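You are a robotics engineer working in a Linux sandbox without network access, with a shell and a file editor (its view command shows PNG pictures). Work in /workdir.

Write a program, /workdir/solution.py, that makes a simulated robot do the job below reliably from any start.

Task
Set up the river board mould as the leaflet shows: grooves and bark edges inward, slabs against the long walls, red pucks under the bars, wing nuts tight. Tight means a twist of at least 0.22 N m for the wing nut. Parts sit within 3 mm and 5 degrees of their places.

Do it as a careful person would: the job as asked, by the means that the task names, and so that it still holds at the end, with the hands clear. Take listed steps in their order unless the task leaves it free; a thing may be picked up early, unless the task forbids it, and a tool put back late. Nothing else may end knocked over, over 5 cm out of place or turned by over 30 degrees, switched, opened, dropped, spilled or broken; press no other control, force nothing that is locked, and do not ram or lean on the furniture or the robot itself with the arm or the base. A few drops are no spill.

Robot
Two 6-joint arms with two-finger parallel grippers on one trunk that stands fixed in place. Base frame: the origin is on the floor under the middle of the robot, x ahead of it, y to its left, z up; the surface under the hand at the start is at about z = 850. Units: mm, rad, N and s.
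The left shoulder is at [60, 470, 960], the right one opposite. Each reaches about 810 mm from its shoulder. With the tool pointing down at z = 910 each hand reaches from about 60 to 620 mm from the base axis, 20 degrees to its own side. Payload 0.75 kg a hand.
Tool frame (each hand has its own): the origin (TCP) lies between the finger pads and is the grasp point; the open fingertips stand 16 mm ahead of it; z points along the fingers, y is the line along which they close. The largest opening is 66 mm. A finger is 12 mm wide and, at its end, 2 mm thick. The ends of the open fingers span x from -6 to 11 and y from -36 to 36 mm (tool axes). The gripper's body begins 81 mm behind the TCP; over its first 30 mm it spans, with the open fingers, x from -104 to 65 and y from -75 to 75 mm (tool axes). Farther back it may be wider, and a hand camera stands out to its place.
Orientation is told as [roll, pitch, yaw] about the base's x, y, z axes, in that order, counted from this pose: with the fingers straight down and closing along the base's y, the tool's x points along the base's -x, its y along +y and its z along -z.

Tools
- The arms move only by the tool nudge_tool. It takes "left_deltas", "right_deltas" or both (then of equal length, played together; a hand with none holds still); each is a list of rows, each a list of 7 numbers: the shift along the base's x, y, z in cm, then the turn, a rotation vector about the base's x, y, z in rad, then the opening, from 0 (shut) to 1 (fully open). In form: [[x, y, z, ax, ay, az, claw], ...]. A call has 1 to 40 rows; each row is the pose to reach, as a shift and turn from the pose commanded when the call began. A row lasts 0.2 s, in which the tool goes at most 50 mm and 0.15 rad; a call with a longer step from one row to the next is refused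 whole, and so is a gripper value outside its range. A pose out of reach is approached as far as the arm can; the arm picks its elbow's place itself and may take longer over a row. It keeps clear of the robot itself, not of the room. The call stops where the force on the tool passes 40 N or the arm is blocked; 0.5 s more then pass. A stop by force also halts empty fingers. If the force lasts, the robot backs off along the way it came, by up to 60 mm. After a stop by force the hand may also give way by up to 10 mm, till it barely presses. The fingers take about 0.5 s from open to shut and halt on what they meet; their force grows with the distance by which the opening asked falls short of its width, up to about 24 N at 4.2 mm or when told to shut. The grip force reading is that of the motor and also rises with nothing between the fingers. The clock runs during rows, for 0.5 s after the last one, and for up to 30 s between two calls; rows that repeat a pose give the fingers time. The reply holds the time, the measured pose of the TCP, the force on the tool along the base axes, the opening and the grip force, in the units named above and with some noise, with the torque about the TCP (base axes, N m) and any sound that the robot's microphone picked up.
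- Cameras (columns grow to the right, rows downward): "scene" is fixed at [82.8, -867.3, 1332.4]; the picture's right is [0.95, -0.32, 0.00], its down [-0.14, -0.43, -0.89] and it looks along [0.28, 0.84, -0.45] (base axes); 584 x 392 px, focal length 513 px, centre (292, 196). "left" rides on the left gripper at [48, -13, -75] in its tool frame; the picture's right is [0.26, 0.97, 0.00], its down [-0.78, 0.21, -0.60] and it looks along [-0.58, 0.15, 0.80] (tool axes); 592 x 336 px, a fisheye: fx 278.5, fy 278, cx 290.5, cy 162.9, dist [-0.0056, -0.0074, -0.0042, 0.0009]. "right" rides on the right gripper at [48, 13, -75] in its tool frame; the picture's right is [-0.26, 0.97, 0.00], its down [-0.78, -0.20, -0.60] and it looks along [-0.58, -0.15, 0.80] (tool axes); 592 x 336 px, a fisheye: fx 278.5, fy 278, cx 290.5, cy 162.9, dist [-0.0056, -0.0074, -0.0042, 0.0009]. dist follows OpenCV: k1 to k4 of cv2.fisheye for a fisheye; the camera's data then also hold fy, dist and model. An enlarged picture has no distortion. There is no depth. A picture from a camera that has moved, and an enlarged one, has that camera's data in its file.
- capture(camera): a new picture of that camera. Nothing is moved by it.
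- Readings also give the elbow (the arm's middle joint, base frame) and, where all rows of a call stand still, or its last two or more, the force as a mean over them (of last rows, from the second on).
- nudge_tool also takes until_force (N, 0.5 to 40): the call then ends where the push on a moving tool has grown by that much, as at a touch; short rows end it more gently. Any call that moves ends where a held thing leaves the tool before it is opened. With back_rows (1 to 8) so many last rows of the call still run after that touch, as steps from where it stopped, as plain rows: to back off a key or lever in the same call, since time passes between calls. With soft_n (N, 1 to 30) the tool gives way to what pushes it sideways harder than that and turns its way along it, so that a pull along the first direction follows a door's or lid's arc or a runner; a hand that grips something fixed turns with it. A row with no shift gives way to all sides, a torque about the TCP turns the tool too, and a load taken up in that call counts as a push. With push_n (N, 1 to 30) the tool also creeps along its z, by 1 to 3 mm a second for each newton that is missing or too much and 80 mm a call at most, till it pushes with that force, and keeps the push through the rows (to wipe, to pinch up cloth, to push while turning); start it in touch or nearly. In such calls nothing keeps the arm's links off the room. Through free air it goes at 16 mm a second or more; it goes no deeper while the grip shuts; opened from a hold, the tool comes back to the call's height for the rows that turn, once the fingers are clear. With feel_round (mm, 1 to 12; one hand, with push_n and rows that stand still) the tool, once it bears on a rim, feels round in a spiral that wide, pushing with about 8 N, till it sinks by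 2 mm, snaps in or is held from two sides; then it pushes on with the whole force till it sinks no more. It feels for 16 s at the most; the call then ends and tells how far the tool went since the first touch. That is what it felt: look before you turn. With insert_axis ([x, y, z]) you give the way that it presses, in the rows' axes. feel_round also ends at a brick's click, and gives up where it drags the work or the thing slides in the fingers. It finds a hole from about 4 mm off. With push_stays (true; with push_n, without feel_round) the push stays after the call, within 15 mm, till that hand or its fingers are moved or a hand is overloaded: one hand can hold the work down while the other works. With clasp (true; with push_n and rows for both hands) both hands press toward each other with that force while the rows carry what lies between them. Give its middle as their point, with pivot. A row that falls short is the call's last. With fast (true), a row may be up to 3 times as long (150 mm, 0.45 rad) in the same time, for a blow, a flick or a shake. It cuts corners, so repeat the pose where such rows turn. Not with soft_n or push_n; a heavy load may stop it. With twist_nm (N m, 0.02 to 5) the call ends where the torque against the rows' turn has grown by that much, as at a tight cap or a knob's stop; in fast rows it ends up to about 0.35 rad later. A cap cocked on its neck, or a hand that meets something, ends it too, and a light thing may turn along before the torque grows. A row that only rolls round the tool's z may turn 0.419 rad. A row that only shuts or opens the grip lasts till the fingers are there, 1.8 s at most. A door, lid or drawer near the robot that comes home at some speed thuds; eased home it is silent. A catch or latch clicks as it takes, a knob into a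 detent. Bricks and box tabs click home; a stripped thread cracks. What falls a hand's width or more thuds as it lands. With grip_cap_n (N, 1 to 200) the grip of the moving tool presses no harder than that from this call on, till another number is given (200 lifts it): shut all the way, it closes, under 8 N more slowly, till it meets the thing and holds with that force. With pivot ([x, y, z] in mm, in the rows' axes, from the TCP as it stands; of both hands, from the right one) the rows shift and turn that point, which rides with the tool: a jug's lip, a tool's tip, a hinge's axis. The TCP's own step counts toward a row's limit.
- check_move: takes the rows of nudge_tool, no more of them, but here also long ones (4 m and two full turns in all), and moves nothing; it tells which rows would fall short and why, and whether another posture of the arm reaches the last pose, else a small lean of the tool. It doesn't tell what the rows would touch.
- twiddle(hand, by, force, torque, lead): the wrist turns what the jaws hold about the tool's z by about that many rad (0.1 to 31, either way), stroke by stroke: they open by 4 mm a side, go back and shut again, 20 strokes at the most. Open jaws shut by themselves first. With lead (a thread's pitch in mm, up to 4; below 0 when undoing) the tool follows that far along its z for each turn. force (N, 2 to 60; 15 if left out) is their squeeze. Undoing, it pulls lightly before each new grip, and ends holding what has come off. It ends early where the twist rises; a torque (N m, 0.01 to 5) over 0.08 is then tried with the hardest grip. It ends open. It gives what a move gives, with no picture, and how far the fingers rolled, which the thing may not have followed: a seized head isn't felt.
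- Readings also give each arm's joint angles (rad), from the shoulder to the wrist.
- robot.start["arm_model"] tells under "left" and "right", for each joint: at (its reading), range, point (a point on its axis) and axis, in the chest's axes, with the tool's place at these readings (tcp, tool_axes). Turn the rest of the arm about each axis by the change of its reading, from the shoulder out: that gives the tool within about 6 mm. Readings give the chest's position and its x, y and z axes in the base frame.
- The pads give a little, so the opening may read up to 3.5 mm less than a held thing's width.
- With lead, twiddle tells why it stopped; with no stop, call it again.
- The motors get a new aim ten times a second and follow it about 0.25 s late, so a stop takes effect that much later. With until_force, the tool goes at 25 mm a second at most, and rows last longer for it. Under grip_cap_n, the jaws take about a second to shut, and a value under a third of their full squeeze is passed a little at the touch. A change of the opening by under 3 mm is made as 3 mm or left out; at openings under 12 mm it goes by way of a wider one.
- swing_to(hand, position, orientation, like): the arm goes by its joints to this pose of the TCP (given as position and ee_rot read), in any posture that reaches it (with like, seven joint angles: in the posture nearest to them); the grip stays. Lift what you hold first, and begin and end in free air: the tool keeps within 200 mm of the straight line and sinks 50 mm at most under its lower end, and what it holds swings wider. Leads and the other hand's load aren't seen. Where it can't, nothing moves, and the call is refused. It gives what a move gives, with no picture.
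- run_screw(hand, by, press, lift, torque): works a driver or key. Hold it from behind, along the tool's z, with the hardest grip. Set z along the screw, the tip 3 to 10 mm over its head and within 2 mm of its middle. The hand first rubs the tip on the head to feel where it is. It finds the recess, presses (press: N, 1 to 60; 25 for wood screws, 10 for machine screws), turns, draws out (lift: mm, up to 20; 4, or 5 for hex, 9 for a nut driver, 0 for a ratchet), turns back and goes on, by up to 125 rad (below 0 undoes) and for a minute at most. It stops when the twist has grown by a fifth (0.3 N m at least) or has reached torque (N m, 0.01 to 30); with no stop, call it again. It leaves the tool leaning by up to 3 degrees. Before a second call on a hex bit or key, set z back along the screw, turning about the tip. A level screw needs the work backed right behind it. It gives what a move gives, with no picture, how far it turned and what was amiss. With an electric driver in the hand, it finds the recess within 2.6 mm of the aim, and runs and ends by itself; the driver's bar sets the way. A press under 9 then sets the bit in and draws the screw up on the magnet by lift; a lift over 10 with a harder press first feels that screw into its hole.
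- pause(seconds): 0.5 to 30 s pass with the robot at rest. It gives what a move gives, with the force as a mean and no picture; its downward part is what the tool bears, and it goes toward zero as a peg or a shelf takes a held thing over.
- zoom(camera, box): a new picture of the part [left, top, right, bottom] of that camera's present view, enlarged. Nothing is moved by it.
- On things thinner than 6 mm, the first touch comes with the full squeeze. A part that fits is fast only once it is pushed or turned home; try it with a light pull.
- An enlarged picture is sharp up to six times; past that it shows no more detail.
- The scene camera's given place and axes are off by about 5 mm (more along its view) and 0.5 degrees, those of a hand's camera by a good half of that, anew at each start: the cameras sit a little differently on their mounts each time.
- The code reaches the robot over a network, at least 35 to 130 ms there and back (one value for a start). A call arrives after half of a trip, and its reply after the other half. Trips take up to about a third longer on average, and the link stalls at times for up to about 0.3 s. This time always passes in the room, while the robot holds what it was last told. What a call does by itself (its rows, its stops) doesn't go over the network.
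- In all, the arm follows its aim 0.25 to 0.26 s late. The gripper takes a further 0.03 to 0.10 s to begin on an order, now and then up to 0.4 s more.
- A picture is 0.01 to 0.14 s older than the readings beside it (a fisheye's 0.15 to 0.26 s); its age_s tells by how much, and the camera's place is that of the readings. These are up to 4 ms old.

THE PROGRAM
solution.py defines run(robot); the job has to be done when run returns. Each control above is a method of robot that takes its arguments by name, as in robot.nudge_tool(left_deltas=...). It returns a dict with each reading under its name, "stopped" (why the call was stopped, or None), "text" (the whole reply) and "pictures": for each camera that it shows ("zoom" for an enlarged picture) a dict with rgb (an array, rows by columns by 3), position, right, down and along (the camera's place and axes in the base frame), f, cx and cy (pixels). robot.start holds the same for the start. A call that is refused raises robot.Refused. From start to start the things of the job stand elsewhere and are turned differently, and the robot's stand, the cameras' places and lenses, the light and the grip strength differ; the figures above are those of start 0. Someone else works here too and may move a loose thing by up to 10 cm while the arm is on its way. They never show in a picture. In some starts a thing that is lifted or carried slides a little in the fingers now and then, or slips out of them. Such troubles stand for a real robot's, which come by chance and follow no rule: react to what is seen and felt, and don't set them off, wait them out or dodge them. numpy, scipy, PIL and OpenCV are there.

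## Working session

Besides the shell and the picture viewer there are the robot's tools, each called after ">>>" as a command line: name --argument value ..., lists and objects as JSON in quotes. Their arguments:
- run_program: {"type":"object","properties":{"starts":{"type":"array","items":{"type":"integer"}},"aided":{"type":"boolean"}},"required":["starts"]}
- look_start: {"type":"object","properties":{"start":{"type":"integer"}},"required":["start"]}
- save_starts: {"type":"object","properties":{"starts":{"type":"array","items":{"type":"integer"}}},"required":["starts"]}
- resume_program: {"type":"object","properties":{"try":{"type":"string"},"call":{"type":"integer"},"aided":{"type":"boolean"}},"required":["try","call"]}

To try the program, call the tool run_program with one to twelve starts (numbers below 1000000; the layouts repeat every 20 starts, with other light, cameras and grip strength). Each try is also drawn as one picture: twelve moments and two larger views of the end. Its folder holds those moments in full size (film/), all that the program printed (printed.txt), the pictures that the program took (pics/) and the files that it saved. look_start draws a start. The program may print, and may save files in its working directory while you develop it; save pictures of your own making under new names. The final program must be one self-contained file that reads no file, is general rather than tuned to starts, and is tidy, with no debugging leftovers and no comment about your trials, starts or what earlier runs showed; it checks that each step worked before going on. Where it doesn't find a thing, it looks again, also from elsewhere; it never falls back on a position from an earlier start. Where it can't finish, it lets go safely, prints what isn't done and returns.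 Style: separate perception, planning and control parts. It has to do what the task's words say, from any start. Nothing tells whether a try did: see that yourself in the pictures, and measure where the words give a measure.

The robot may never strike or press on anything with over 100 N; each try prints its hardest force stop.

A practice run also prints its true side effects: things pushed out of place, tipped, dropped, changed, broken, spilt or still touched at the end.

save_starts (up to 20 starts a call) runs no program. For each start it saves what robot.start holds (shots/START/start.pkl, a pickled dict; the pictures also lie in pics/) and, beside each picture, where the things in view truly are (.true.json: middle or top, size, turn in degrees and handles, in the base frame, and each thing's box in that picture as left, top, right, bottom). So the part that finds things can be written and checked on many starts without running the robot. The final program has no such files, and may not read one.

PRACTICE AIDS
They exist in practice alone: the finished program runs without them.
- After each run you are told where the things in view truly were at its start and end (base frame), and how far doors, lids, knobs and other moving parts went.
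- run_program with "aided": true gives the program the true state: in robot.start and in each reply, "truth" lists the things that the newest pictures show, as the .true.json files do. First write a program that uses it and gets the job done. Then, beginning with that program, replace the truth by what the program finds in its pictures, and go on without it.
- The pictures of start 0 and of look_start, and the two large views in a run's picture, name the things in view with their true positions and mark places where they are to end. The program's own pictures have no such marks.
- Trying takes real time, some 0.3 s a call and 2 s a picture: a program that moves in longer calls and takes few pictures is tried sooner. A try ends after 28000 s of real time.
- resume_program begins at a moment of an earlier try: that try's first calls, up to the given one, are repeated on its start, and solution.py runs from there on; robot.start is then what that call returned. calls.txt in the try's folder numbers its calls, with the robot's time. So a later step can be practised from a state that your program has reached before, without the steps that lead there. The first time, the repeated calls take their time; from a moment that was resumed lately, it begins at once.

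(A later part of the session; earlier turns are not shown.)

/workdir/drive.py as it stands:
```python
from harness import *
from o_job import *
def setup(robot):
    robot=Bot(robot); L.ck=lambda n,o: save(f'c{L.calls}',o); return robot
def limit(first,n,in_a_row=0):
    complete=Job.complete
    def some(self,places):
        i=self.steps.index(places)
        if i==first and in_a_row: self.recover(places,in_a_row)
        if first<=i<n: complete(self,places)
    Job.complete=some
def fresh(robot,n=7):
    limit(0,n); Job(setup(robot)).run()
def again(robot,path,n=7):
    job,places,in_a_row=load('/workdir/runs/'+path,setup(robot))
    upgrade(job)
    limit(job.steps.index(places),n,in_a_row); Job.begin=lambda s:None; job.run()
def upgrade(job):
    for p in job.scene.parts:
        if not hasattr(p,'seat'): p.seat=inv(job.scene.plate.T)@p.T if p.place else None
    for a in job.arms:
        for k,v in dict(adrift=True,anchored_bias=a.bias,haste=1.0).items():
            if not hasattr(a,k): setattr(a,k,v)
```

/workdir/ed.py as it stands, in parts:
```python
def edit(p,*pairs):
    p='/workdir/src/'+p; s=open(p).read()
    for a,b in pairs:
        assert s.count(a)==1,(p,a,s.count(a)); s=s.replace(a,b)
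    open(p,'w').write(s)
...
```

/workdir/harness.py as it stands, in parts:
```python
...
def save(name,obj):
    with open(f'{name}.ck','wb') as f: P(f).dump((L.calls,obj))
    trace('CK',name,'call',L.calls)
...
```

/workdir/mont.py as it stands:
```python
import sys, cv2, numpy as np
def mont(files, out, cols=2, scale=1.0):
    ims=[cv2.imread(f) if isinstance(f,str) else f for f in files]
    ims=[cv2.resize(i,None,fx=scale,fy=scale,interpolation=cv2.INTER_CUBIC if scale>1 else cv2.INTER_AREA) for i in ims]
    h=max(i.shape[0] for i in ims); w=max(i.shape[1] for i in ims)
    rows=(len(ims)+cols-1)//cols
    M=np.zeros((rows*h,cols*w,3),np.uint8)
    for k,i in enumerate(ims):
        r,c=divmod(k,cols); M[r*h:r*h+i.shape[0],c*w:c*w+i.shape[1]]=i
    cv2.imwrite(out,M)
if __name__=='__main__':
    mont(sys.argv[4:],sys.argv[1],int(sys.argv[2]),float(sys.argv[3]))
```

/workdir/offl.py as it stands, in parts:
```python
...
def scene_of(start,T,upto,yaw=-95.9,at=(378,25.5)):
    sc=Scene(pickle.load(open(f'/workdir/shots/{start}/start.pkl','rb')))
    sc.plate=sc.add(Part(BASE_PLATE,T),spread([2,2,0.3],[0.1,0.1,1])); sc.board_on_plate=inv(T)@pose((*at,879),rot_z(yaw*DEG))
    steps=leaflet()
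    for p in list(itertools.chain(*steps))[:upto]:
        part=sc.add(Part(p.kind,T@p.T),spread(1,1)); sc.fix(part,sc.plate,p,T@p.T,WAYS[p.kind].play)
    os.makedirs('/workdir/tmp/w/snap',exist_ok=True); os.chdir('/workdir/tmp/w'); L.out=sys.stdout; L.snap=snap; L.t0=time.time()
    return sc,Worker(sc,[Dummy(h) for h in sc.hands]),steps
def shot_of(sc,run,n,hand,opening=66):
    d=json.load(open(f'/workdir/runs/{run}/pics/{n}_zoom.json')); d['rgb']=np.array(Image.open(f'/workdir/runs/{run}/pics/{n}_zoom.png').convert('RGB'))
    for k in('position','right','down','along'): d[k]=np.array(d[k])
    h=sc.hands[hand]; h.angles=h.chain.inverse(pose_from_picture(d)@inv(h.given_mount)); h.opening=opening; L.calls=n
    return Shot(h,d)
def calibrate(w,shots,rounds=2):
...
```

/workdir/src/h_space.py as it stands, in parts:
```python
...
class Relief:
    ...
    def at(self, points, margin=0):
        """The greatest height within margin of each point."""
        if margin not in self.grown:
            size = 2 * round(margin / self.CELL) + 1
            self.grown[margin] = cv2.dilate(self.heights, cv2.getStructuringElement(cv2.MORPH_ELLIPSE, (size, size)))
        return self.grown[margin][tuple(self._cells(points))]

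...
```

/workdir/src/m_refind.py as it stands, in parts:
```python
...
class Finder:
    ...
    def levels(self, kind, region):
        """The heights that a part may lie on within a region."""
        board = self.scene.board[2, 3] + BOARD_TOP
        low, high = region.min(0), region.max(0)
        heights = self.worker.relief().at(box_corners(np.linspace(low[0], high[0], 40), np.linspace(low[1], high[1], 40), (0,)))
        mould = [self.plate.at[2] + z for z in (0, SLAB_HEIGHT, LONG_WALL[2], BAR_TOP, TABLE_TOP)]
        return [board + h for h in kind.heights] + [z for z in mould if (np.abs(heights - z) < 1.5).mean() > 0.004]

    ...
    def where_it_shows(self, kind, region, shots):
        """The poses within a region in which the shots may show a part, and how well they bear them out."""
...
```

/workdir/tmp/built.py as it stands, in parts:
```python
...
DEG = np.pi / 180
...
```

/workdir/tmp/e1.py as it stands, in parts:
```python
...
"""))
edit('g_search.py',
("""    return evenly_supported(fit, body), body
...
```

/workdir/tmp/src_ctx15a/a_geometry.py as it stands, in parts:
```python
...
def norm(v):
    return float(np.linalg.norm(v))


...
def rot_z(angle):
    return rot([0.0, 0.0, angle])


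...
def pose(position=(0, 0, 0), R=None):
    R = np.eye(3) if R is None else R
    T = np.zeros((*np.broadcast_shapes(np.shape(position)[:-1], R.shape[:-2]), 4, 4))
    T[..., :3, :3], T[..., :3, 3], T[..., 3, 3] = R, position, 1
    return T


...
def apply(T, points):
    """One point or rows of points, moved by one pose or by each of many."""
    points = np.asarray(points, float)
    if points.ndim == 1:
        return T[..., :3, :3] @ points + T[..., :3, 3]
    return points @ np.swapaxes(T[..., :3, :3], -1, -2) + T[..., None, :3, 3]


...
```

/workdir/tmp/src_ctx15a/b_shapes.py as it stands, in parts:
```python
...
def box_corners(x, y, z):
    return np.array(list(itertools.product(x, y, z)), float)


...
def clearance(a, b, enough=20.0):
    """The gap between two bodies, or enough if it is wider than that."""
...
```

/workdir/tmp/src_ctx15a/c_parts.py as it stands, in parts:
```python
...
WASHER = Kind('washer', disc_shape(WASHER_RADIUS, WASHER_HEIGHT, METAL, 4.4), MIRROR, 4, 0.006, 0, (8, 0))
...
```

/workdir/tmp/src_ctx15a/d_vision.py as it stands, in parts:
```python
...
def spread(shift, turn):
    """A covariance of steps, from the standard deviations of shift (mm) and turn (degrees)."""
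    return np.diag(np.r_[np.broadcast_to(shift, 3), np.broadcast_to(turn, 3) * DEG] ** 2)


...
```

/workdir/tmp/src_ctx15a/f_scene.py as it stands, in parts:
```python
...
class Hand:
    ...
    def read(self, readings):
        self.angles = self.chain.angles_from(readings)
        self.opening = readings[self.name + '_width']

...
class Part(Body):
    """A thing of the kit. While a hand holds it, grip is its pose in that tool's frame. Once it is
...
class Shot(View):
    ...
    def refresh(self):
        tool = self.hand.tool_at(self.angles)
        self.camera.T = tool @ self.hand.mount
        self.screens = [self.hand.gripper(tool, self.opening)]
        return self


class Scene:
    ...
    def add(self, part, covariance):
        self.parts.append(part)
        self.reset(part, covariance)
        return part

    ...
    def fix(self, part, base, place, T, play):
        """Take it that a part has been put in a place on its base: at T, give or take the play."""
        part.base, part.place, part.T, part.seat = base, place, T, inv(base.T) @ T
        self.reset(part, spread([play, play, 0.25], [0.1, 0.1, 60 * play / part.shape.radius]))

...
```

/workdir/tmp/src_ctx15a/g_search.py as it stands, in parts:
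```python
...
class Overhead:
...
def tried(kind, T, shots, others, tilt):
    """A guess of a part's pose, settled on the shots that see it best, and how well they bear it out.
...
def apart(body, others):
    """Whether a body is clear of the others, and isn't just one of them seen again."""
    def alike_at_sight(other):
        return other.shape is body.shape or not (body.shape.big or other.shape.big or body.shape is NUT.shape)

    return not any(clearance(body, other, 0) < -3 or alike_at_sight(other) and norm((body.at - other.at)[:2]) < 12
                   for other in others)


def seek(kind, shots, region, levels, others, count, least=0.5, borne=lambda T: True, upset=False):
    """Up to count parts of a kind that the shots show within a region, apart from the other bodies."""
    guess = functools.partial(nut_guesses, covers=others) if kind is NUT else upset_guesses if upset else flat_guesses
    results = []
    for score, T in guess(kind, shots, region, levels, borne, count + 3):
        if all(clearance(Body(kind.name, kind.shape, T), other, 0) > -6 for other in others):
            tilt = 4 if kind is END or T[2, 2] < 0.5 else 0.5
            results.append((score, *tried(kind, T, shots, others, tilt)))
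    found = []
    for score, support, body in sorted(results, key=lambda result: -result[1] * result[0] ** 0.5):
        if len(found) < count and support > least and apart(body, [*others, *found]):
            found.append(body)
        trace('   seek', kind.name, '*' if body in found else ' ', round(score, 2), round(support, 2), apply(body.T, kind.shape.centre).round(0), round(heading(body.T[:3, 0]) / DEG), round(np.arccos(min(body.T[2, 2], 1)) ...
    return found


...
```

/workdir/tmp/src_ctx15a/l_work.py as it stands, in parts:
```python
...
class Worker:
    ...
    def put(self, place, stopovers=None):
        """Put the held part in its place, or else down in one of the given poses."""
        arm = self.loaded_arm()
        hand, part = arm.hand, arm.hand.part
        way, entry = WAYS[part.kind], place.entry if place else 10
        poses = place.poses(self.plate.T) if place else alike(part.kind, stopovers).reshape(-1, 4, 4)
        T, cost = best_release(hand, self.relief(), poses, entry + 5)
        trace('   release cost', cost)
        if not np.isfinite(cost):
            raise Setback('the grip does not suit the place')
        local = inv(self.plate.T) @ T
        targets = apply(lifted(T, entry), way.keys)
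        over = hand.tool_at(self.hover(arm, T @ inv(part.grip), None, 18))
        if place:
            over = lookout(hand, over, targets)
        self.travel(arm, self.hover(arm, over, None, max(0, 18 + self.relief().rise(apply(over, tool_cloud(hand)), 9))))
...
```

View /workdir/tmp/a.png

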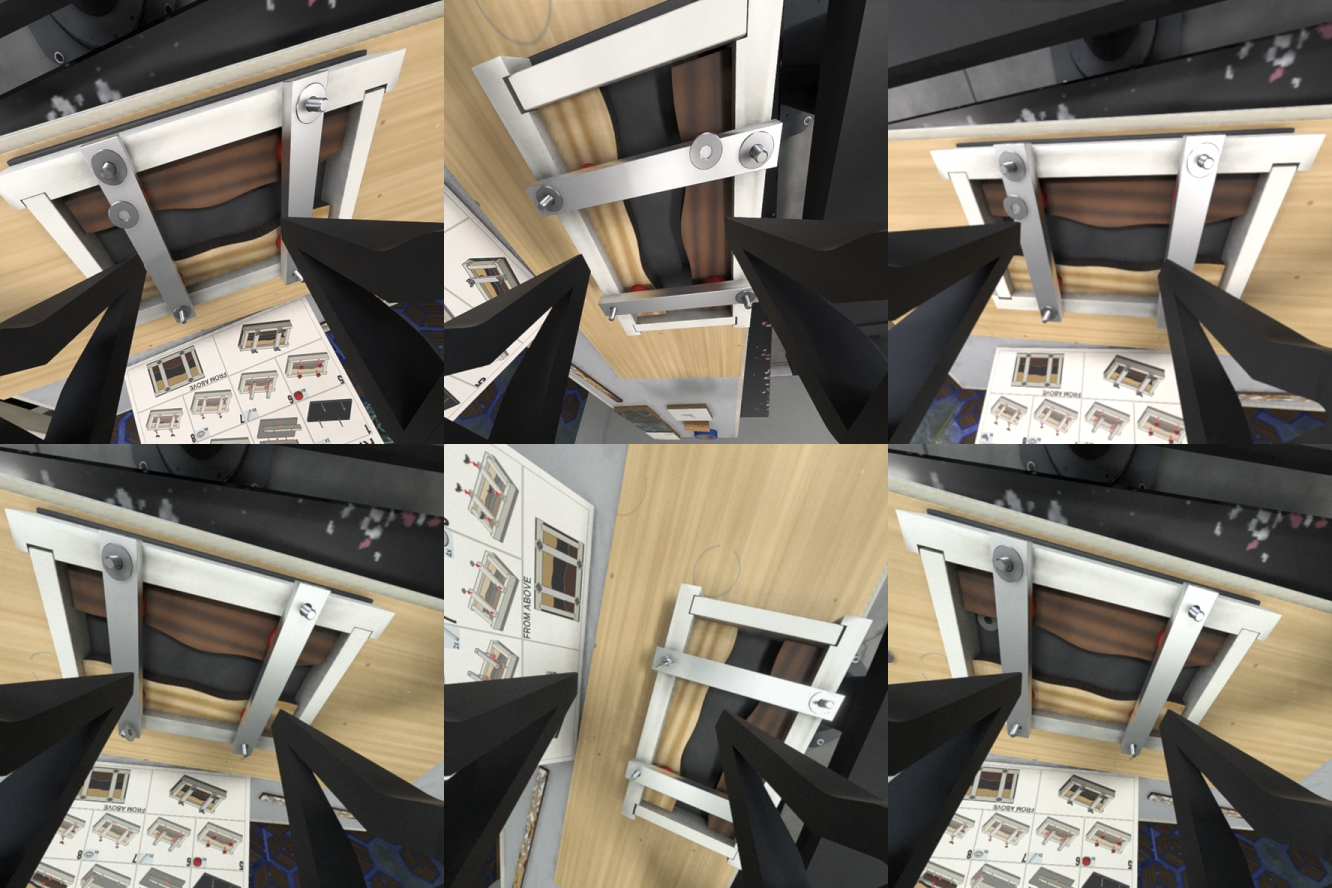

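```bash
cd /workdir; Q=runs/053_start126/pics; python3 mont.py tmp/a.png 4 0.58 $Q/573_zoom.png $Q/576_zoom.png $Q/617_zoom.png $Q/620_zoom.png $Q/658_zoom.png $Q/684_zoom.png $Q/690_zoom.png $Q/696_zoom.png $Q/701_zoom.png $Q/708_zoom.png $Q/730_zoom.png $Q/737_zoom.png; sed -n 545,580p runs/053_start126/calls.txt | awk '{printf "%s %s %s| ", $1,$2,substr($4,1,2)}'; cat > tmp/o124.py <<'EOF'
import sys; sys.path.insert(0,'/workdir')
from offl import *
sc,w,steps=scene_of(124,pose((377,26,879),rot_z(-96*DEG)),12)
T=sc.plate.T
for p in steps[5]:
    if norm((T@p.T)[:2,3]-[473,96])>20:
        part=sc.add(Part(p.kind,T@p.T),spread(1,1)); sc.fix(part,sc.plate,p,T@p.T,0.4)
    else: vacant=[p]
shots=[shot_of(sc,'053_start124',n,1) for n in (632,634,636,638,640,642,644,647)]
calibrate(w,shots[:2])
F=Finder(w); region=apply(sc.board, box_corners((-720, 560), (-112, 260), (0,)))
print(F.levels(WASHER,region))
shots=[s.refresh() for s in shots]
save('/workdir/tmp/s124',(F,shots,vacant))
res=F.where_it_shows(WASHER,region,shots)
print([(round(s,2),b.at.round()) for s,b in sorted(res,key=lambda r:-r[0])[:4]])
print(tried(WASHER,pose((317,-56,935)),shots,sc.parts,1))
EOF
python3 tmp/o124.py | cut -c1-200
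```

```text
545 1034.0 zo| 546 1039.8 nu| 547 1039.9 zo| 548 1047.2 nu| 549 1047.3 zo| 550 1051.9 nu| 551 1052.0 zo| 552 1057.2 nu| 553 1061.2 nu| 554 1061.4 zo| 555 1066.3 nu| 556 1066.4 zo| 557 1075.9 nu| 558 1076.0 zo| 559 1077.5 nu| 560 1079.3 nu| 561 1080.6 nu| 562 1081.8 nu| 563 1083.0 nu| 564 1085.3 nu| 565 1085.5 zo| 566 1090.4 nu| 567 1090.5 zo| 568 1091.1 zo| 569 1093.9 nu| 570 1094.0 zo| 571 1095.6 nu| 572 1096.9 nu| 573 1098.2 nu| 574 1099.4 nu| 575 1100.6 nu| 576 1101.8 nu| 577 1103.1 nu| 578 1104.3 nu| 579 1110.0 nu| 580 1111.2 nu| [   0.8 1414. ] [   0.78 1401.  ] [377.2   25.64 879.  ] -95.39510191655899
[np.float64(869.9979670918405), np.float64(861.9979670918405), np.float64(878.9979804715832), np.float64(903.9979804715832), np.float64(918.9979804715832), np.float64(934.9979804715832), np.float64(84
[647 0s 3r] CK /workdir/tmp/s124 call 647
[647 0s 8r]    seek washer   0.81 0.87 [283. -46. 936.] -2 0
[647 0s 8r]    seek washer   0.86 0.75 [317. -56. 936.] 2 0
[647 0s 8r]    seek washer   0.73 0.7 [298. 113. 936.] 0 0
[647 0s 8r]    seek washer   0.65 0.53 [456. -62. 936.] 0 0
[647 0s 8r]    seek washer   0.51 0.42 [276. -36. 920.] 0 0
[647 0s 8r]    seek washer   0.48 0.3 [ 481. -448.  863.] 0 0
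[647 0s 8r]    seek washer   0.52 0.23 [ 271. -427.  863.] 0 0
[647 0s 8r]    seek washer   0.63 0.0 [301. 120. 920.] 0 0
[647 0s 8r]    seek washer   0.59 0.0 [469. -58. 920.] 0 0
[647 0s 8r]    seek washer   0.56 0.0 [316. -53. 920.] 0 0
[647 0s 8r]    seek washer   0.5 0.0 [479. -55. 905.] 0 0
[]
(0.7545826302512866, <d_vision.Body object at 0x7f976f126510>)
```

View /workdir/tmp/a.png

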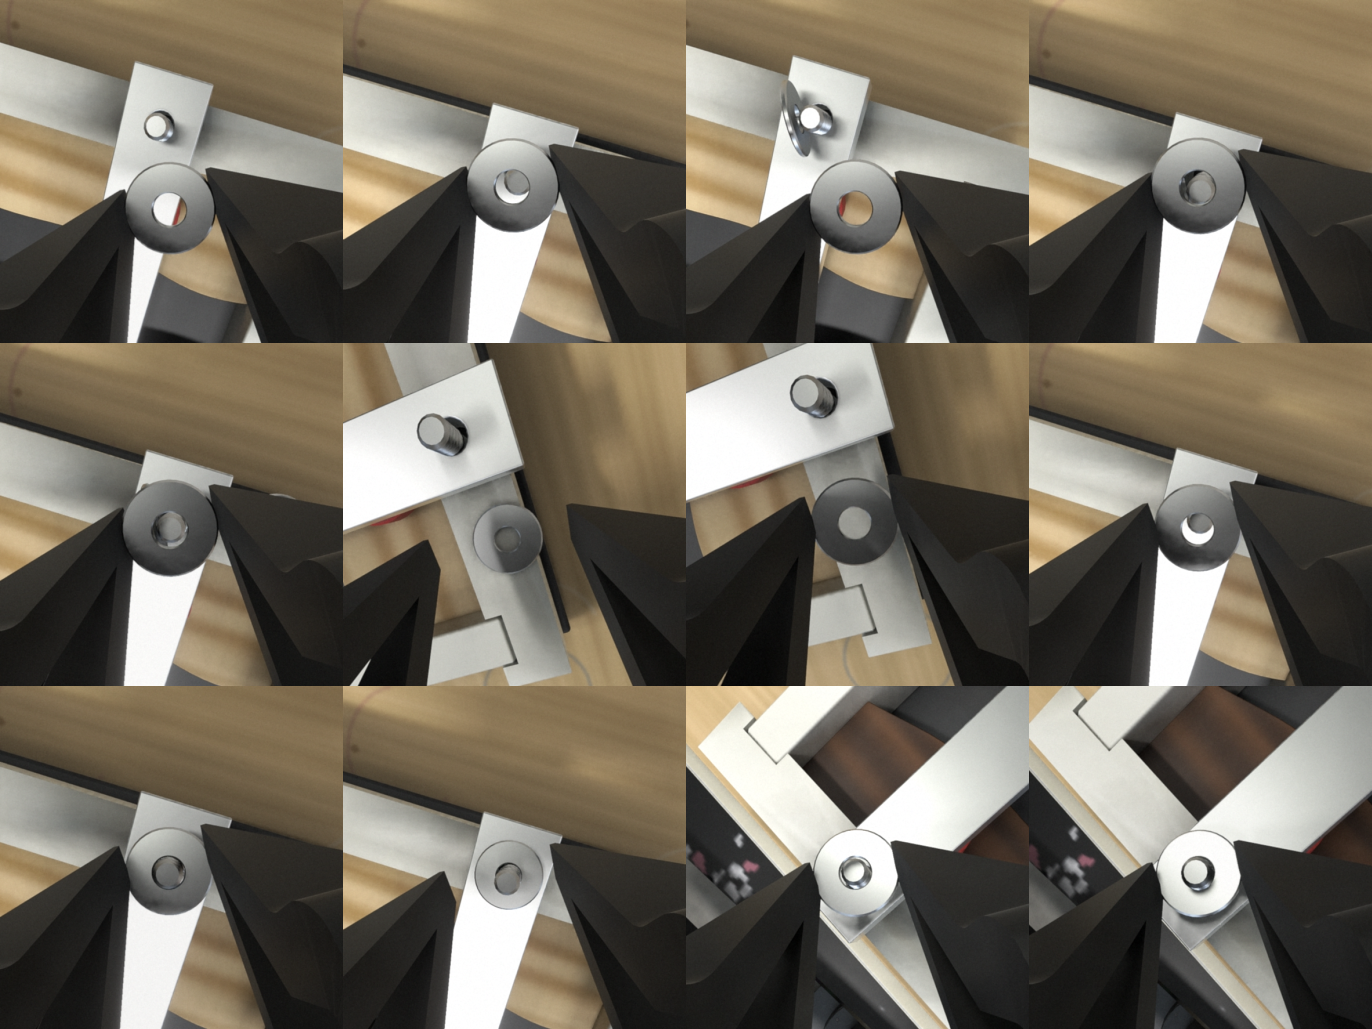

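```bash
cd /workdir; sed -n 140,250p src/j_motion.py; ls -d runs/04[0-3]* | tr '\n' ' '; python3 - <<'EOF'
import glob,re
for d in sorted(glob.glob('runs/04[0-3]_*')):
    try: L=open(d+'/log.txt').read().split('\n')
    except: continue
    out=[];on=False
    for l in L:
        m=re.match(r'\[(\d+) (\d+)s',l)
        if '=== move' in l:
            on='washer' in l
            if on: out.append('\n  '+m.group(1)+' '+l.split('washer')[1][:22])
        if on and '!!!' in l: out.append('!!'+l.split('SETBACK')[1][:25])
    s=' '.join(out)
    if '!!' in s: print(d,s)
EOF
```

```text
        self.follow([self.aim + np.eye(6)[1] * depth / reach], free=False, hold=2)

    def press(self, sinking, step, enough=np.inf):
        """Dip bit by bit till the tool bears lightly on something, which is expected where sinking()
        is zero, or till it has sunk enough. Returns whether it has."""
        last = -np.inf
        for count in range(5):
            sunk = sinking()
            if sunk > enough or -0.5 < sunk < last + 0.7:
                return sunk > enough
            self.dip(step if count else step - 1 - min(sunk, 0))
            last = sunk
        return sinking() > enough

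    def roll(self, angle, step=0.39, wait=0, rest=0, **options):
        """Turn the tool about its own axis by the last joint alone. Rows before are for the fingers,
        and rows after for the wrist to come to rest."""
        turns = np.r_[np.zeros(wait), np.linspace(0, angle, int(abs(angle) / step) + 2)[1:], np.full(rest, angle)]
        turns = np.outer(turns, np.eye(6)[5])
        self.aim = self.aim + turns[-1]
        return self.send(self.command + turns, **options)

    def slide(self, direction, most, lag=3.5, first=2.5):
        """Go on in a direction till the tool stays behind its aim, as at a touch. Returns how far the aim went."""
        start, origin = self.hand.tool_at(self.aim), self.hand.tool[:3, 3]
        for way in np.arange(max(first, lag), most + lag + 2.5, 2.5):
            self.through([shifted(start, direction * way)], 0.1, free=False)
            gone = (self.hand.tool[:3, 3] - origin) @ direction
            trace('      slide', way, round(gone, 1))
            if way - gone > lag:
                break
        way = min(way, gone + 1.5)
        self.through([shifted(start, direction * way)], 0.1, free=False)
        return way

    def relax(self):
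        """Stop pressing on what the tool touches."""
        self.aim, self.side = self.hand.angles, np.zeros(6)
        self.follow([self.aim], free=False)

    def reachable(self, T):
        """Joint angles for tool poses, kept within the joints' ranges. Where the elbow would be too
        straight, the tool leans a little about its tip, and beyond that it stays short."""
        chain, outward = self.chain, unit(self.chain.wrist(T))
        excess = np.maximum(chain.span(self.hand.angles_for(T)[..., 2:3]) - chain.span(EASY_BEND), 0)
        axis, gained = np.cross(T[..., :3, 2], outward), np.minimum(excess, 15)
        leverage = (chain.lengths[5] + TIP[2]) * np.maximum((axis ** 2).sum(-1, keepdims=True), 0.3)
        R = rot(axis * gained / leverage) @ T[..., :3, :3]
        angles = self.hand.angles_for(pose(apply(T, TIP) - R @ TIP - outward * (excess - gained), R))
        return np.clip(self.hand.angles + wrap(angles - self.hand.angles), *chain.limits)

    def rise(self, height, speed=0.2, **options):
        path = raised_angles(self.hand, np.tile(self.hand.angles, (4, 1)), np.linspace(0, height, 5)[1:])
        return self.glide(path, speed, **options)

    def misses(self, T, points):
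        """How far points of the tool are from where they would be with the tool at T."""
        return apply(T, points) - apply(self.hand.tool, points)

    def home_in(self, T, tolerance, points=TIP[None], height=1.5, tries=6):
        """Correct until points of the tool are over their places at the pose T. Returns False if
        something keeps the tool from coming down."""
        bias, unmade, misses = self.bias, 0, self.misses(T, points)
        for attempt in range(tries):
            slack, turn = 1 + attempt / tries / 2, norm(step_between(self.hand.tool, T)[3:])
            trace('      home', attempt, misses.ravel(), round(turn / DEG, 1))
            if np.linalg.norm(misses[:, :2], axis=1).max() < tolerance * slack and np.abs(misses[:, 2]).max() < height * slack \
                    and turn < 1.2 * DEG * slack:
                break
            self.follow([self.reachable(T)])
            wanted, misses = -misses[:, 2].mean(), self.misses(T, points)
            unmade = unmade + wanted if -misses[:, 2].mean() > max(0.8 * wanted, height) else 0
            if unmade > 12:
                self.bias = bias
                self.relax()
                return False
        return True

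    @property
    def twist(self):
        """The torque with which the tool turns something clockwise about its own axis."""
        return -np.dot(self.reply[self.hand.name + '_moment'], self.hand.tool[:3, 2])

    def set_opening(self, opening, **options):
        self.claw = np.clip(opening / FULL_OPENING, 0, 1)
        return self.send([self.command] * 2, **options)

    def shoot_wide(self):
        return Shot(self.hand, self.robot.zoom(camera=self.hand.name, box=[100, 0, 492, 220])['pictures']['zoom'])

    def shoot(self, points, least=130):
        """An enlarged picture that shows these points, at least so many pixels to each side."""
        lens, local = self.hand.lens, apply(inv(self.hand.tool @ self.hand.mount), np.atleast_2d(points))
        off_axis = np.arctan2(np.linalg.norm(local[:, :2], axis=1), local[:, 2])
        size = np.array(lens['rgb'].shape[1::-1])
        pixels = np.clip(unit(local[:, :2]) * off_axis[:, None] * lens['f'] + [lens['cx'], lens['cy']],
                         [size[0] * 0.15, 0], [size[0] * 0.85, size[1]])
        middle = (pixels.min(0) + pixels.max(0)) / 2
        half = np.maximum(np.ptp(pixels, axis=0) / 2 + 10, least)
        box = np.r_[np.maximum(middle - half, 0), np.minimum(middle + half, size)]
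        reply = self.robot.zoom(camera=self.hand.name, box=box.tolist())
        return Shot(self.hand, reply['pictures']['zoom'])

    @property
    def parking(self):
        return self.chain.inverse(pose(self.chain.shoulder * [1, 1.02, 1] + [200, 0, 140], TOOL_DOWN))

    def park(self, path=()):
        self.anchor()
        self.glide([*path, self.parking])
        self.parked = True
runs/040_start49 runs/040_start53 runs/040_start54 runs/040_start55 runs/040_start56 runs/040_start58 runs/040_start61 runs/040_start62 runs/040_start68 runs/040_start70 runs/040_start71 runs/040_start79 runs/041_start56 runs/043_start81 runs/043_start82 runs/043_start83 runs/043_start85 runs/043_start87 runs/043_start88 runs/043_start90 runs/043_start91 runs/043_start93 runs/043_start95 runs/043_start96 runs/043_start99 runs/040_start55 
  528  right place 0.6 [-0.  
  560  right place 0.9 [-0.  
  584  right place 2.4 [0. 0 
  610  right stop 6.6 [-0. - !! lost a washer  
  685  right stop 7.9 [-0.   !! lost a washer  
  747  right stop 7.5 [0. 0. !! lost a washer  
  810  right stop 7.9 [-0. - !! lost a washer  
  872  right stop 7.9 [-0. - !! lost a washer  
  888  right stop 8.2 [0. 0. !! lost a washer  
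  950  right stop 8.2 [0. 0. !! lost a washer  
  1012  right stop 7.9 [0. 0. !! lost a washer  
  1074  right stop 7.6 [0. 0. !! lost a washer  !! lost a washer  
  1150  right stop 7.5 [-0.   !! lost a washer  !! lost a washer  !! lost a washer  
  1241  right stop 7.9 [-0. - !! lost a washer  !! lost a washer 
```

```bash
cd /workdir; python3 - <<'EOF'
from ed import *
edit('g_search.py',("""    return not any(clearance(body, other, 0) < -3 or alike_at_sight(other) and norm((body.at - other.at)[:2]) < 12
                   for other in others)""","""    return not any(clearance(body, other, 0) < -3 or alike_at_sight(other) and norm((body.at - other.at) * [1, 1, 0.5]) < 12
                   for other in others)"""),
("""    for score, T in guess(kind, shots, region, levels, borne, count + 3):
""","""    for score, T in guess(kind, shots, region, levels, borne, count + 3 + sum(other.shape is kind.shape for other in others)):
"""))
import glob,re,numpy as np
rows=[]
for d in sorted(glob.glob('runs/04[0-3]_*')):
    try: L=open(d+'/log.txt').read().split('\n')
    except: continue
    cur=None
    for l in L:
        m=re.match(r'\[(\d+) (\d+)s',l)
        if '=== move' in l:
            cur=None
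            if 'washer' in l and ' place ' in l: cur=dict(d=d[5:],c=m.group(1),ev=[],rel=False,t=0,lean=l.split()[-1]); rows.append(cur)
        if cur and m:
            if 'release cost' in l: cur['rel']=True
            if not cur['rel']: continue
            t=int(m.group(2))
            if ' home ' in l: cur['ev'].append('h')
            elif 'misses' in l:
                v=[float(x) for x in l.split('misses')[1].replace('[',' ').replace(']',' ').split()]
                cur['ev'].append(('S' if t-cur['t']>=5 else '')+f'({np.hypot(v[0],v[1]):.1f},{v[2]:.0f})')
            elif ' saw ' in l: cur['ev'].append('|')
            elif 'placed' in l: cur['ev'].append('OK'); cur['rel']=False
            cur['t']=t
n=0
for r in rows:
    s=''.join(r['ev'])
    if 'S' in s or s.count('h')>4: print(r['d'],r['c'],r['lean'],s[:200]); n+=1
print(n,len(rows))
for r in rows[:4]: print(''.join(r['ev']))
EOF
python3 tmp/o124.py | tail -2 | cut -c1-200
```

```text
040_start49 471 10 ||hhhh(0.5,-4)(0.4,2)(0.9,3)S(0.7,6)(0.7,6)|(0.8,6)(0.7,-2)(0.7,-2)(0.9,0)(0.9,0)|OK
040_start49 499 15 ||hhhhhh(0.4,-4)(0.4,5)|(0.3,4)(0.2,-0)(0.2,-0)|OK
040_start49 554 40 ||hhhhhhhh(0.8,-0)(0.8,0)S(1.1,3)(1.1,3)(0.7,6)|(0.9,7)(1.3,-1)(1.3,-1)|OK
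040_start53 488 10 ||hhhhh(0.4,-2)(0.1,-3)(0.2,-3)(0.1,2)(0.4,5)|(0.2,4)(0.4,-0)(0.4,-0)|OK
040_start53 538 40 ||hhhhhh(0.8,-4)(0.9,-4)(0.7,-0)(1.2,0)S(0.7,1)|(1.3,0)(1.3,0)||hhh(0.8,-2)(0.7,-2)(1.1,-1)(0.6,-0)S(1.8,-0)|(1.6,-0)(1.5,-0)||hhhhhh(0.5,-3)(0.5,-2)(0.7,-2)(0.5,0)(1.2,4)(1.1,4)S(0.4,9)(0.4,9)|(0.3,9
040_start54 516 10 ||hhhhh(0.2,-2)(0.5,-2)(0.6,-0)(0.8,3)(0.2,4)(0.2,7)|(1.1,7)(0.3,-1)(0.3,-1)|OK
040_start54 570 25 ||hhh(0.2,-1)(0.2,2)(0.5,3)S(0.3,1)|(0.3,2)(0.5,2)||h(0.5,-3)(0.2,-3)(0.8,-3)(0.5,-1)(0.5,0)(0.8,7)|(1.2,7)(0.7,-1)(0.7,-1)|OK
040_start54 607 40 ||hhhhhhhh(0.7,-2)(0.6,-1)(0.7,1)(0.6,1)S(0.7,7)(0.7,7)|(0.6,7)(0.1,-3)(0.1,-3)(0.3,-0)(0.3,-0)|OK
040_start55 528 10 ||hhhhhhhh(0.5,-2)(0.6,0)(0.7,2)(1.2,9)|(1.1,9)(0.2,0)(0.2,0)|OK
040_start55 584 40 ||hhhhh(0.4,-4)(0.2,-0)(0.2,0)S(1.9,8)(1.9,8)|(1.4,9)(0.7,-0)(0.7,-0)|OK
040_start56 515 25 ||hhhhh(0.8,-2)(0.5,-0)(0.4,2)(0.4,2)S(0.2,5)(0.2,5)|(1.0,5)(1.2,-5)(1.2,-5)(1.2,-3)(1.2,-3)(1.6,-1)(1.6,-1)|OK
040_start56 546 40 ||hhhhhhhh(0.7,1)(1.6,1)S(1.2,4)(1.2,4)(1.7,8)|(1.6,8)(0.5,-1)(0.5,-1)|OK
040_start58 490 25 ||hhhhhhh(0.9,-1)(0.8,-1)(1.0,-1)(0.8,0)(0.5,3)(0.6,6)|(0.7,6)(1.0,-3)(1.0,-3)(1.0,-0)(1.0,-0)|OK
040_start58 521 40 ||hhhhhhh(0.8,-3)(0.5,-2)(0.6,1)(0.1,4)(0.1,6)|(0.1,6)(0.4,-3)(0.4,-3)(0.2,-1)(0.2,-1)|OK
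040_start61 544 15 ||hhhhhh(0.9,-2)(0.9,-2)(1.2,2)(1.1,3)S(0.1,4)(0.1,4)(0.4,9)|(0.7,8)(0.5,-0)(0.5,-0)|OK
040_start61 575 40 ||hhh(0.3,-4)(0.2,2)(0.5,2)S(0.2,11)(0.2,11)|(0.6,11)(0.2,0)(0.2,0)|OK
040_start68 629 30 ||hhhhhh(0.2,-3)(1.8,1)(2.2,1)S(0.8,7)(0.8,7)|(0.7,8)(0.3,-0)(0.3,-0)|OK
040_start68 656 40 ||hhhhhh(0.7,-2)(0.8,-2)(0.5,-2)(0.5,-2)(0.4,2)(0.5,4)S(1.2,5)(1.2,5)|(1.0,5)(0.2,-7)(0.2,-7)(0.7,-4)(0.7,-4)(0.6,0)(0.6,0)|OK
040_start70 531 20 ||hhhhhhhh(0.9,-2)(0.9,-0)(0.5,0)S(0.9,5)(0.9,5)|(1.0,5)(0.8,-1)(0.8,-1)|OK
040_start70 606 15 ||hhhhhh(0.0,-4)(0.8,-3)(0.5,-1)(0.5,7)|(0.9,7)(0.8,-1)(0.8,-1)|OK
040_start71 517 20 ||hhhhh(0.4,-2)(0.3,-2)(0.3,-1)(0.7,1)(0.4,5)|(0.4,4)(0.3,-3)(0.3,-3)(0.6,-0)(0.6,-0)|OK
040_start71 547 30 ||hhhhhh(0.8,-1)(0.3,-1)(0.2,-1)(0.6,3)(0.6,3)S(0.7,6)(0.7,6)|(0.8,6)(0.3,-2)(0.3,-2)(0.2,0)(0.2,0)|OK
040_start79 664 40 ||hhhhh(0.5,-5)(0.2,1)(0.3,4)(0.3,6)|(0.3,6)(0.4,-2)(0.4,-2)(0.8,-0)(0.8,-0)|OK
043_start81 543 40 ||hhhhhhh(0.1,-3)(0.1,-2)(1.1,-2)(0.5,3)(0.4,9)|(0.5,9)(0.5,-3)(0.5,-3)(1.4,-0)(1.4,-0)|OK
043_start81 644 15 ||hhhh(0.2,-4)(1.1,-0)(1.1,0)S(1.0,11)(1.0,11)|(1.0,11)(0.4,-0)(0.4,-0)|OK
043_start82 452 10 ||hhhh(0.3,-2)(0.8,-1)(0.7,-0)S(1.1,4)(1.1,4)(1.2,5)|(1.2,5)(0.4,-0)(0.4,-0)|OK
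043_start82 480 10 ||hhh(0.5,-3)(0.2,2)(0.3,3)S(0.3,9)(0.3,9)|(0.4,9)(0.5,-1)(0.5,-1)|OK
043_start82 505 20 ||hhh(0.5,-2)(0.4,-0)(0.1,0)S(0.7,5)(0.7,5)|(0.9,5)(0.3,-0)(0.3,-0)|OK
043_start83 495 10 ||hhh(0.7,-4)(1.3,0)(1.1,1)S(0.4,3)(0.4,3)(0.5,4)(0.6,6)|(0.5,6)(0.6,-0)(0.6,-0)|OK
043_start83 521 15 ||hhhhhh(0.5,-3)(0.5,-1)(0.4,-0)(0.6,3)(0.4,9)|(0.7,9)(0.4,-0)(0.4,-0)|OK
043_start83 573 40 ||hhhhh(0.5,-3)(1.0,0)(1.2,0)S(0.8,10)(0.8,10)|(0.3,10)(0.1,-0)(0.1,-0)|OK
043_start87 538 15 ||hhhhhh(0.6,-1)(0.6,-1)(1.4,0)(1.7,1)(0.6,5)|(0.8,4)(0.4,-1)(0.4,-1)|OK
043_start87 595 40 ||hhhhh(0.7,-4)(0.3,6)|(0.1,5)(0.9,-0)(0.9,-0)|OK
043_start88 537 25 ||hhhhhhhh(1.5,-4)(0.5,-2)(0.2,1)(0.8,1)S(1.4,3)(1.4,3)(1.1,7)|(0.5,7)(0.4,-1)(0.4,-1)|OK
043_start88 569 40 ||hhhh(0.7,-3)(0.4,-2)(0.6,-2)(0.4,1)(0.9,1)S(0.8,9)(0.8,9)|(0.7,9)(0.2,0)(0.2,0)|OK
043_start90 502 10 ||hh(0.6,-4)(0.5,4)(0.7,4)S(0.4,8)(0.4,8)|(0.7,7)(0.4,-2)(0.4,-2)(0.8,0)(0.8,0)|OK
043_start90 603 15 ||hhhhhh(0.6,-1)(0.5,0)(1.3,0)S(4.7,2)|(4.5,-0)(4.6,-4)||hhhhhh(0.6,-4)(0.8,-3)(1.0,-2)(0.8,1)(0.7,1)S(0.4,9)(0.4,9)|(0.3,9)(0.2,0)(0.2,0)|OK
043_start91 593 20 ||hhhhh(0.3,-3)(0.7,-1)(0.6,2)(0.4,3)(1.0,9)|(1.3,9)(0.9,0)(0.9,0)|OK
043_start91 622 30 ||hhhhhhh(0.6,-3)(0.8,-3)(0.4,-3)(0.5,-1)(1.1,2)(0.6,4)S(0.4,6)(0.4,6)|(0.2,6)(0.7,-0)(0.7,-0)|OK
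043_start91 672 15 ||hhhhhhh(0.4,-4)(0.2,1)(0.5,6)|(0.7,6)(0.7,0)(0.7,0)|OK
043_start93 480 10 ||hhhhh(0.4,-1)(0.3,-1)(0.6,-1)(0.3,-0)(0.9,4)(0.7,5)|(1.0,5)(1.0,-0)(1.0,-0)|OK
043_start95 484 10 ||hhh(0.1,-4)(0.6,1)(0.9,1)S(0.7,8)(0.7,8)|(0.7,8)(1.2,-2)(1.2,-2)(1.2,0)(1.2,0)|OK
043_start95 536 40 ||hhhhhh(0.9,-1)(1.3,-0)(1.3,-0)S(0.7,-1)|(0.6,-2)(0.2,-1)||hhhhhh(0.6,-3)(0.8,5)|(0.9,5)(1.2,-3)(1.2,-3)(1.4,-2)(1.4,-2)(2.3,-0)(2.3,-0)|OK
043_start95 600 5 ||hhhh(0.5,-3)(0.8,-1)(0.5,-0)S(0.3,5)(0.3,5)|(0.2,5)(0.1,-0)(0.1,-0)|OK
043_start96 503 10 ||hhhhhh(0.9,-2)(0.7,-2)(0.3,-1)(0.2,0)(0.6,7)|(1.0,7)(1.1,0)(1.1,0)|OK
043_start96 531 25 ||hhhhh(0.7,-2)(0.6,-2)(0.6,-1)(0.5,1)(0.6,3)(0.6,5)|(1.2,5)(0.5,-3)(0.5,-3)(0.7,-0)(0.7,-0)|OK
043_start96 562 40 ||hhhhhhh(0.5,-4)(0.4,-4)(0.5,0)(0.4,5)|(0.1,5)(0.6,-2)(0.6,-2)(0.3,-1)(0.3,-1)|OK
043_start99 498 15 ||hhhhhhh(0.9,-2)(0.5,-2)(0.4,-1)(0.2,0)(0.4,1)S(0.4,2)(0.4,2)(0.7,8)|(0.8,8)(1.6,-0)(1.6,-0)|OK
043_start99 529 20 ||hhhhh(0.7,-4)(0.7,-1)(0.4,1)(0.4,2)S(0.7,5)(0.7,5)|(1.3,5)(0.3,-3)(0.3,-3)(0.3,-0)(0.3,-0)|OK
49 91
||hhhh(0.5,-4)(0.4,2)(0.9,3)S(0.7,6)(0.7,6)|(0.8,6)(0.7,-2)(0.7,-2)(0.9,0)(0.9,0)|OK
||hhhhhh(0.4,-4)(0.4,5)|(0.3,4)(0.2,-0)(0.2,-0)|OK
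||hhhh(0.3,-2)(0.4,-1)(0.8,4)(0.6,8)|(0.7,8)(0.9,-2)(0.9,-2)(0.9,-0)(0.9,-0)|OK
||hhhhhhhh(0.8,-0)(0.8,0)S(1.1,3)(1.1,3)(0.7,6)|(0.9,7)(1.3,-1)(1.3,-1)|OK
[(0.75, array([317., -56., 935.])), (0.43, array([276., -36., 919.]))]
(0.7545826302512866, <d_vision.Body object at 0x7f250bb6e580>)
```

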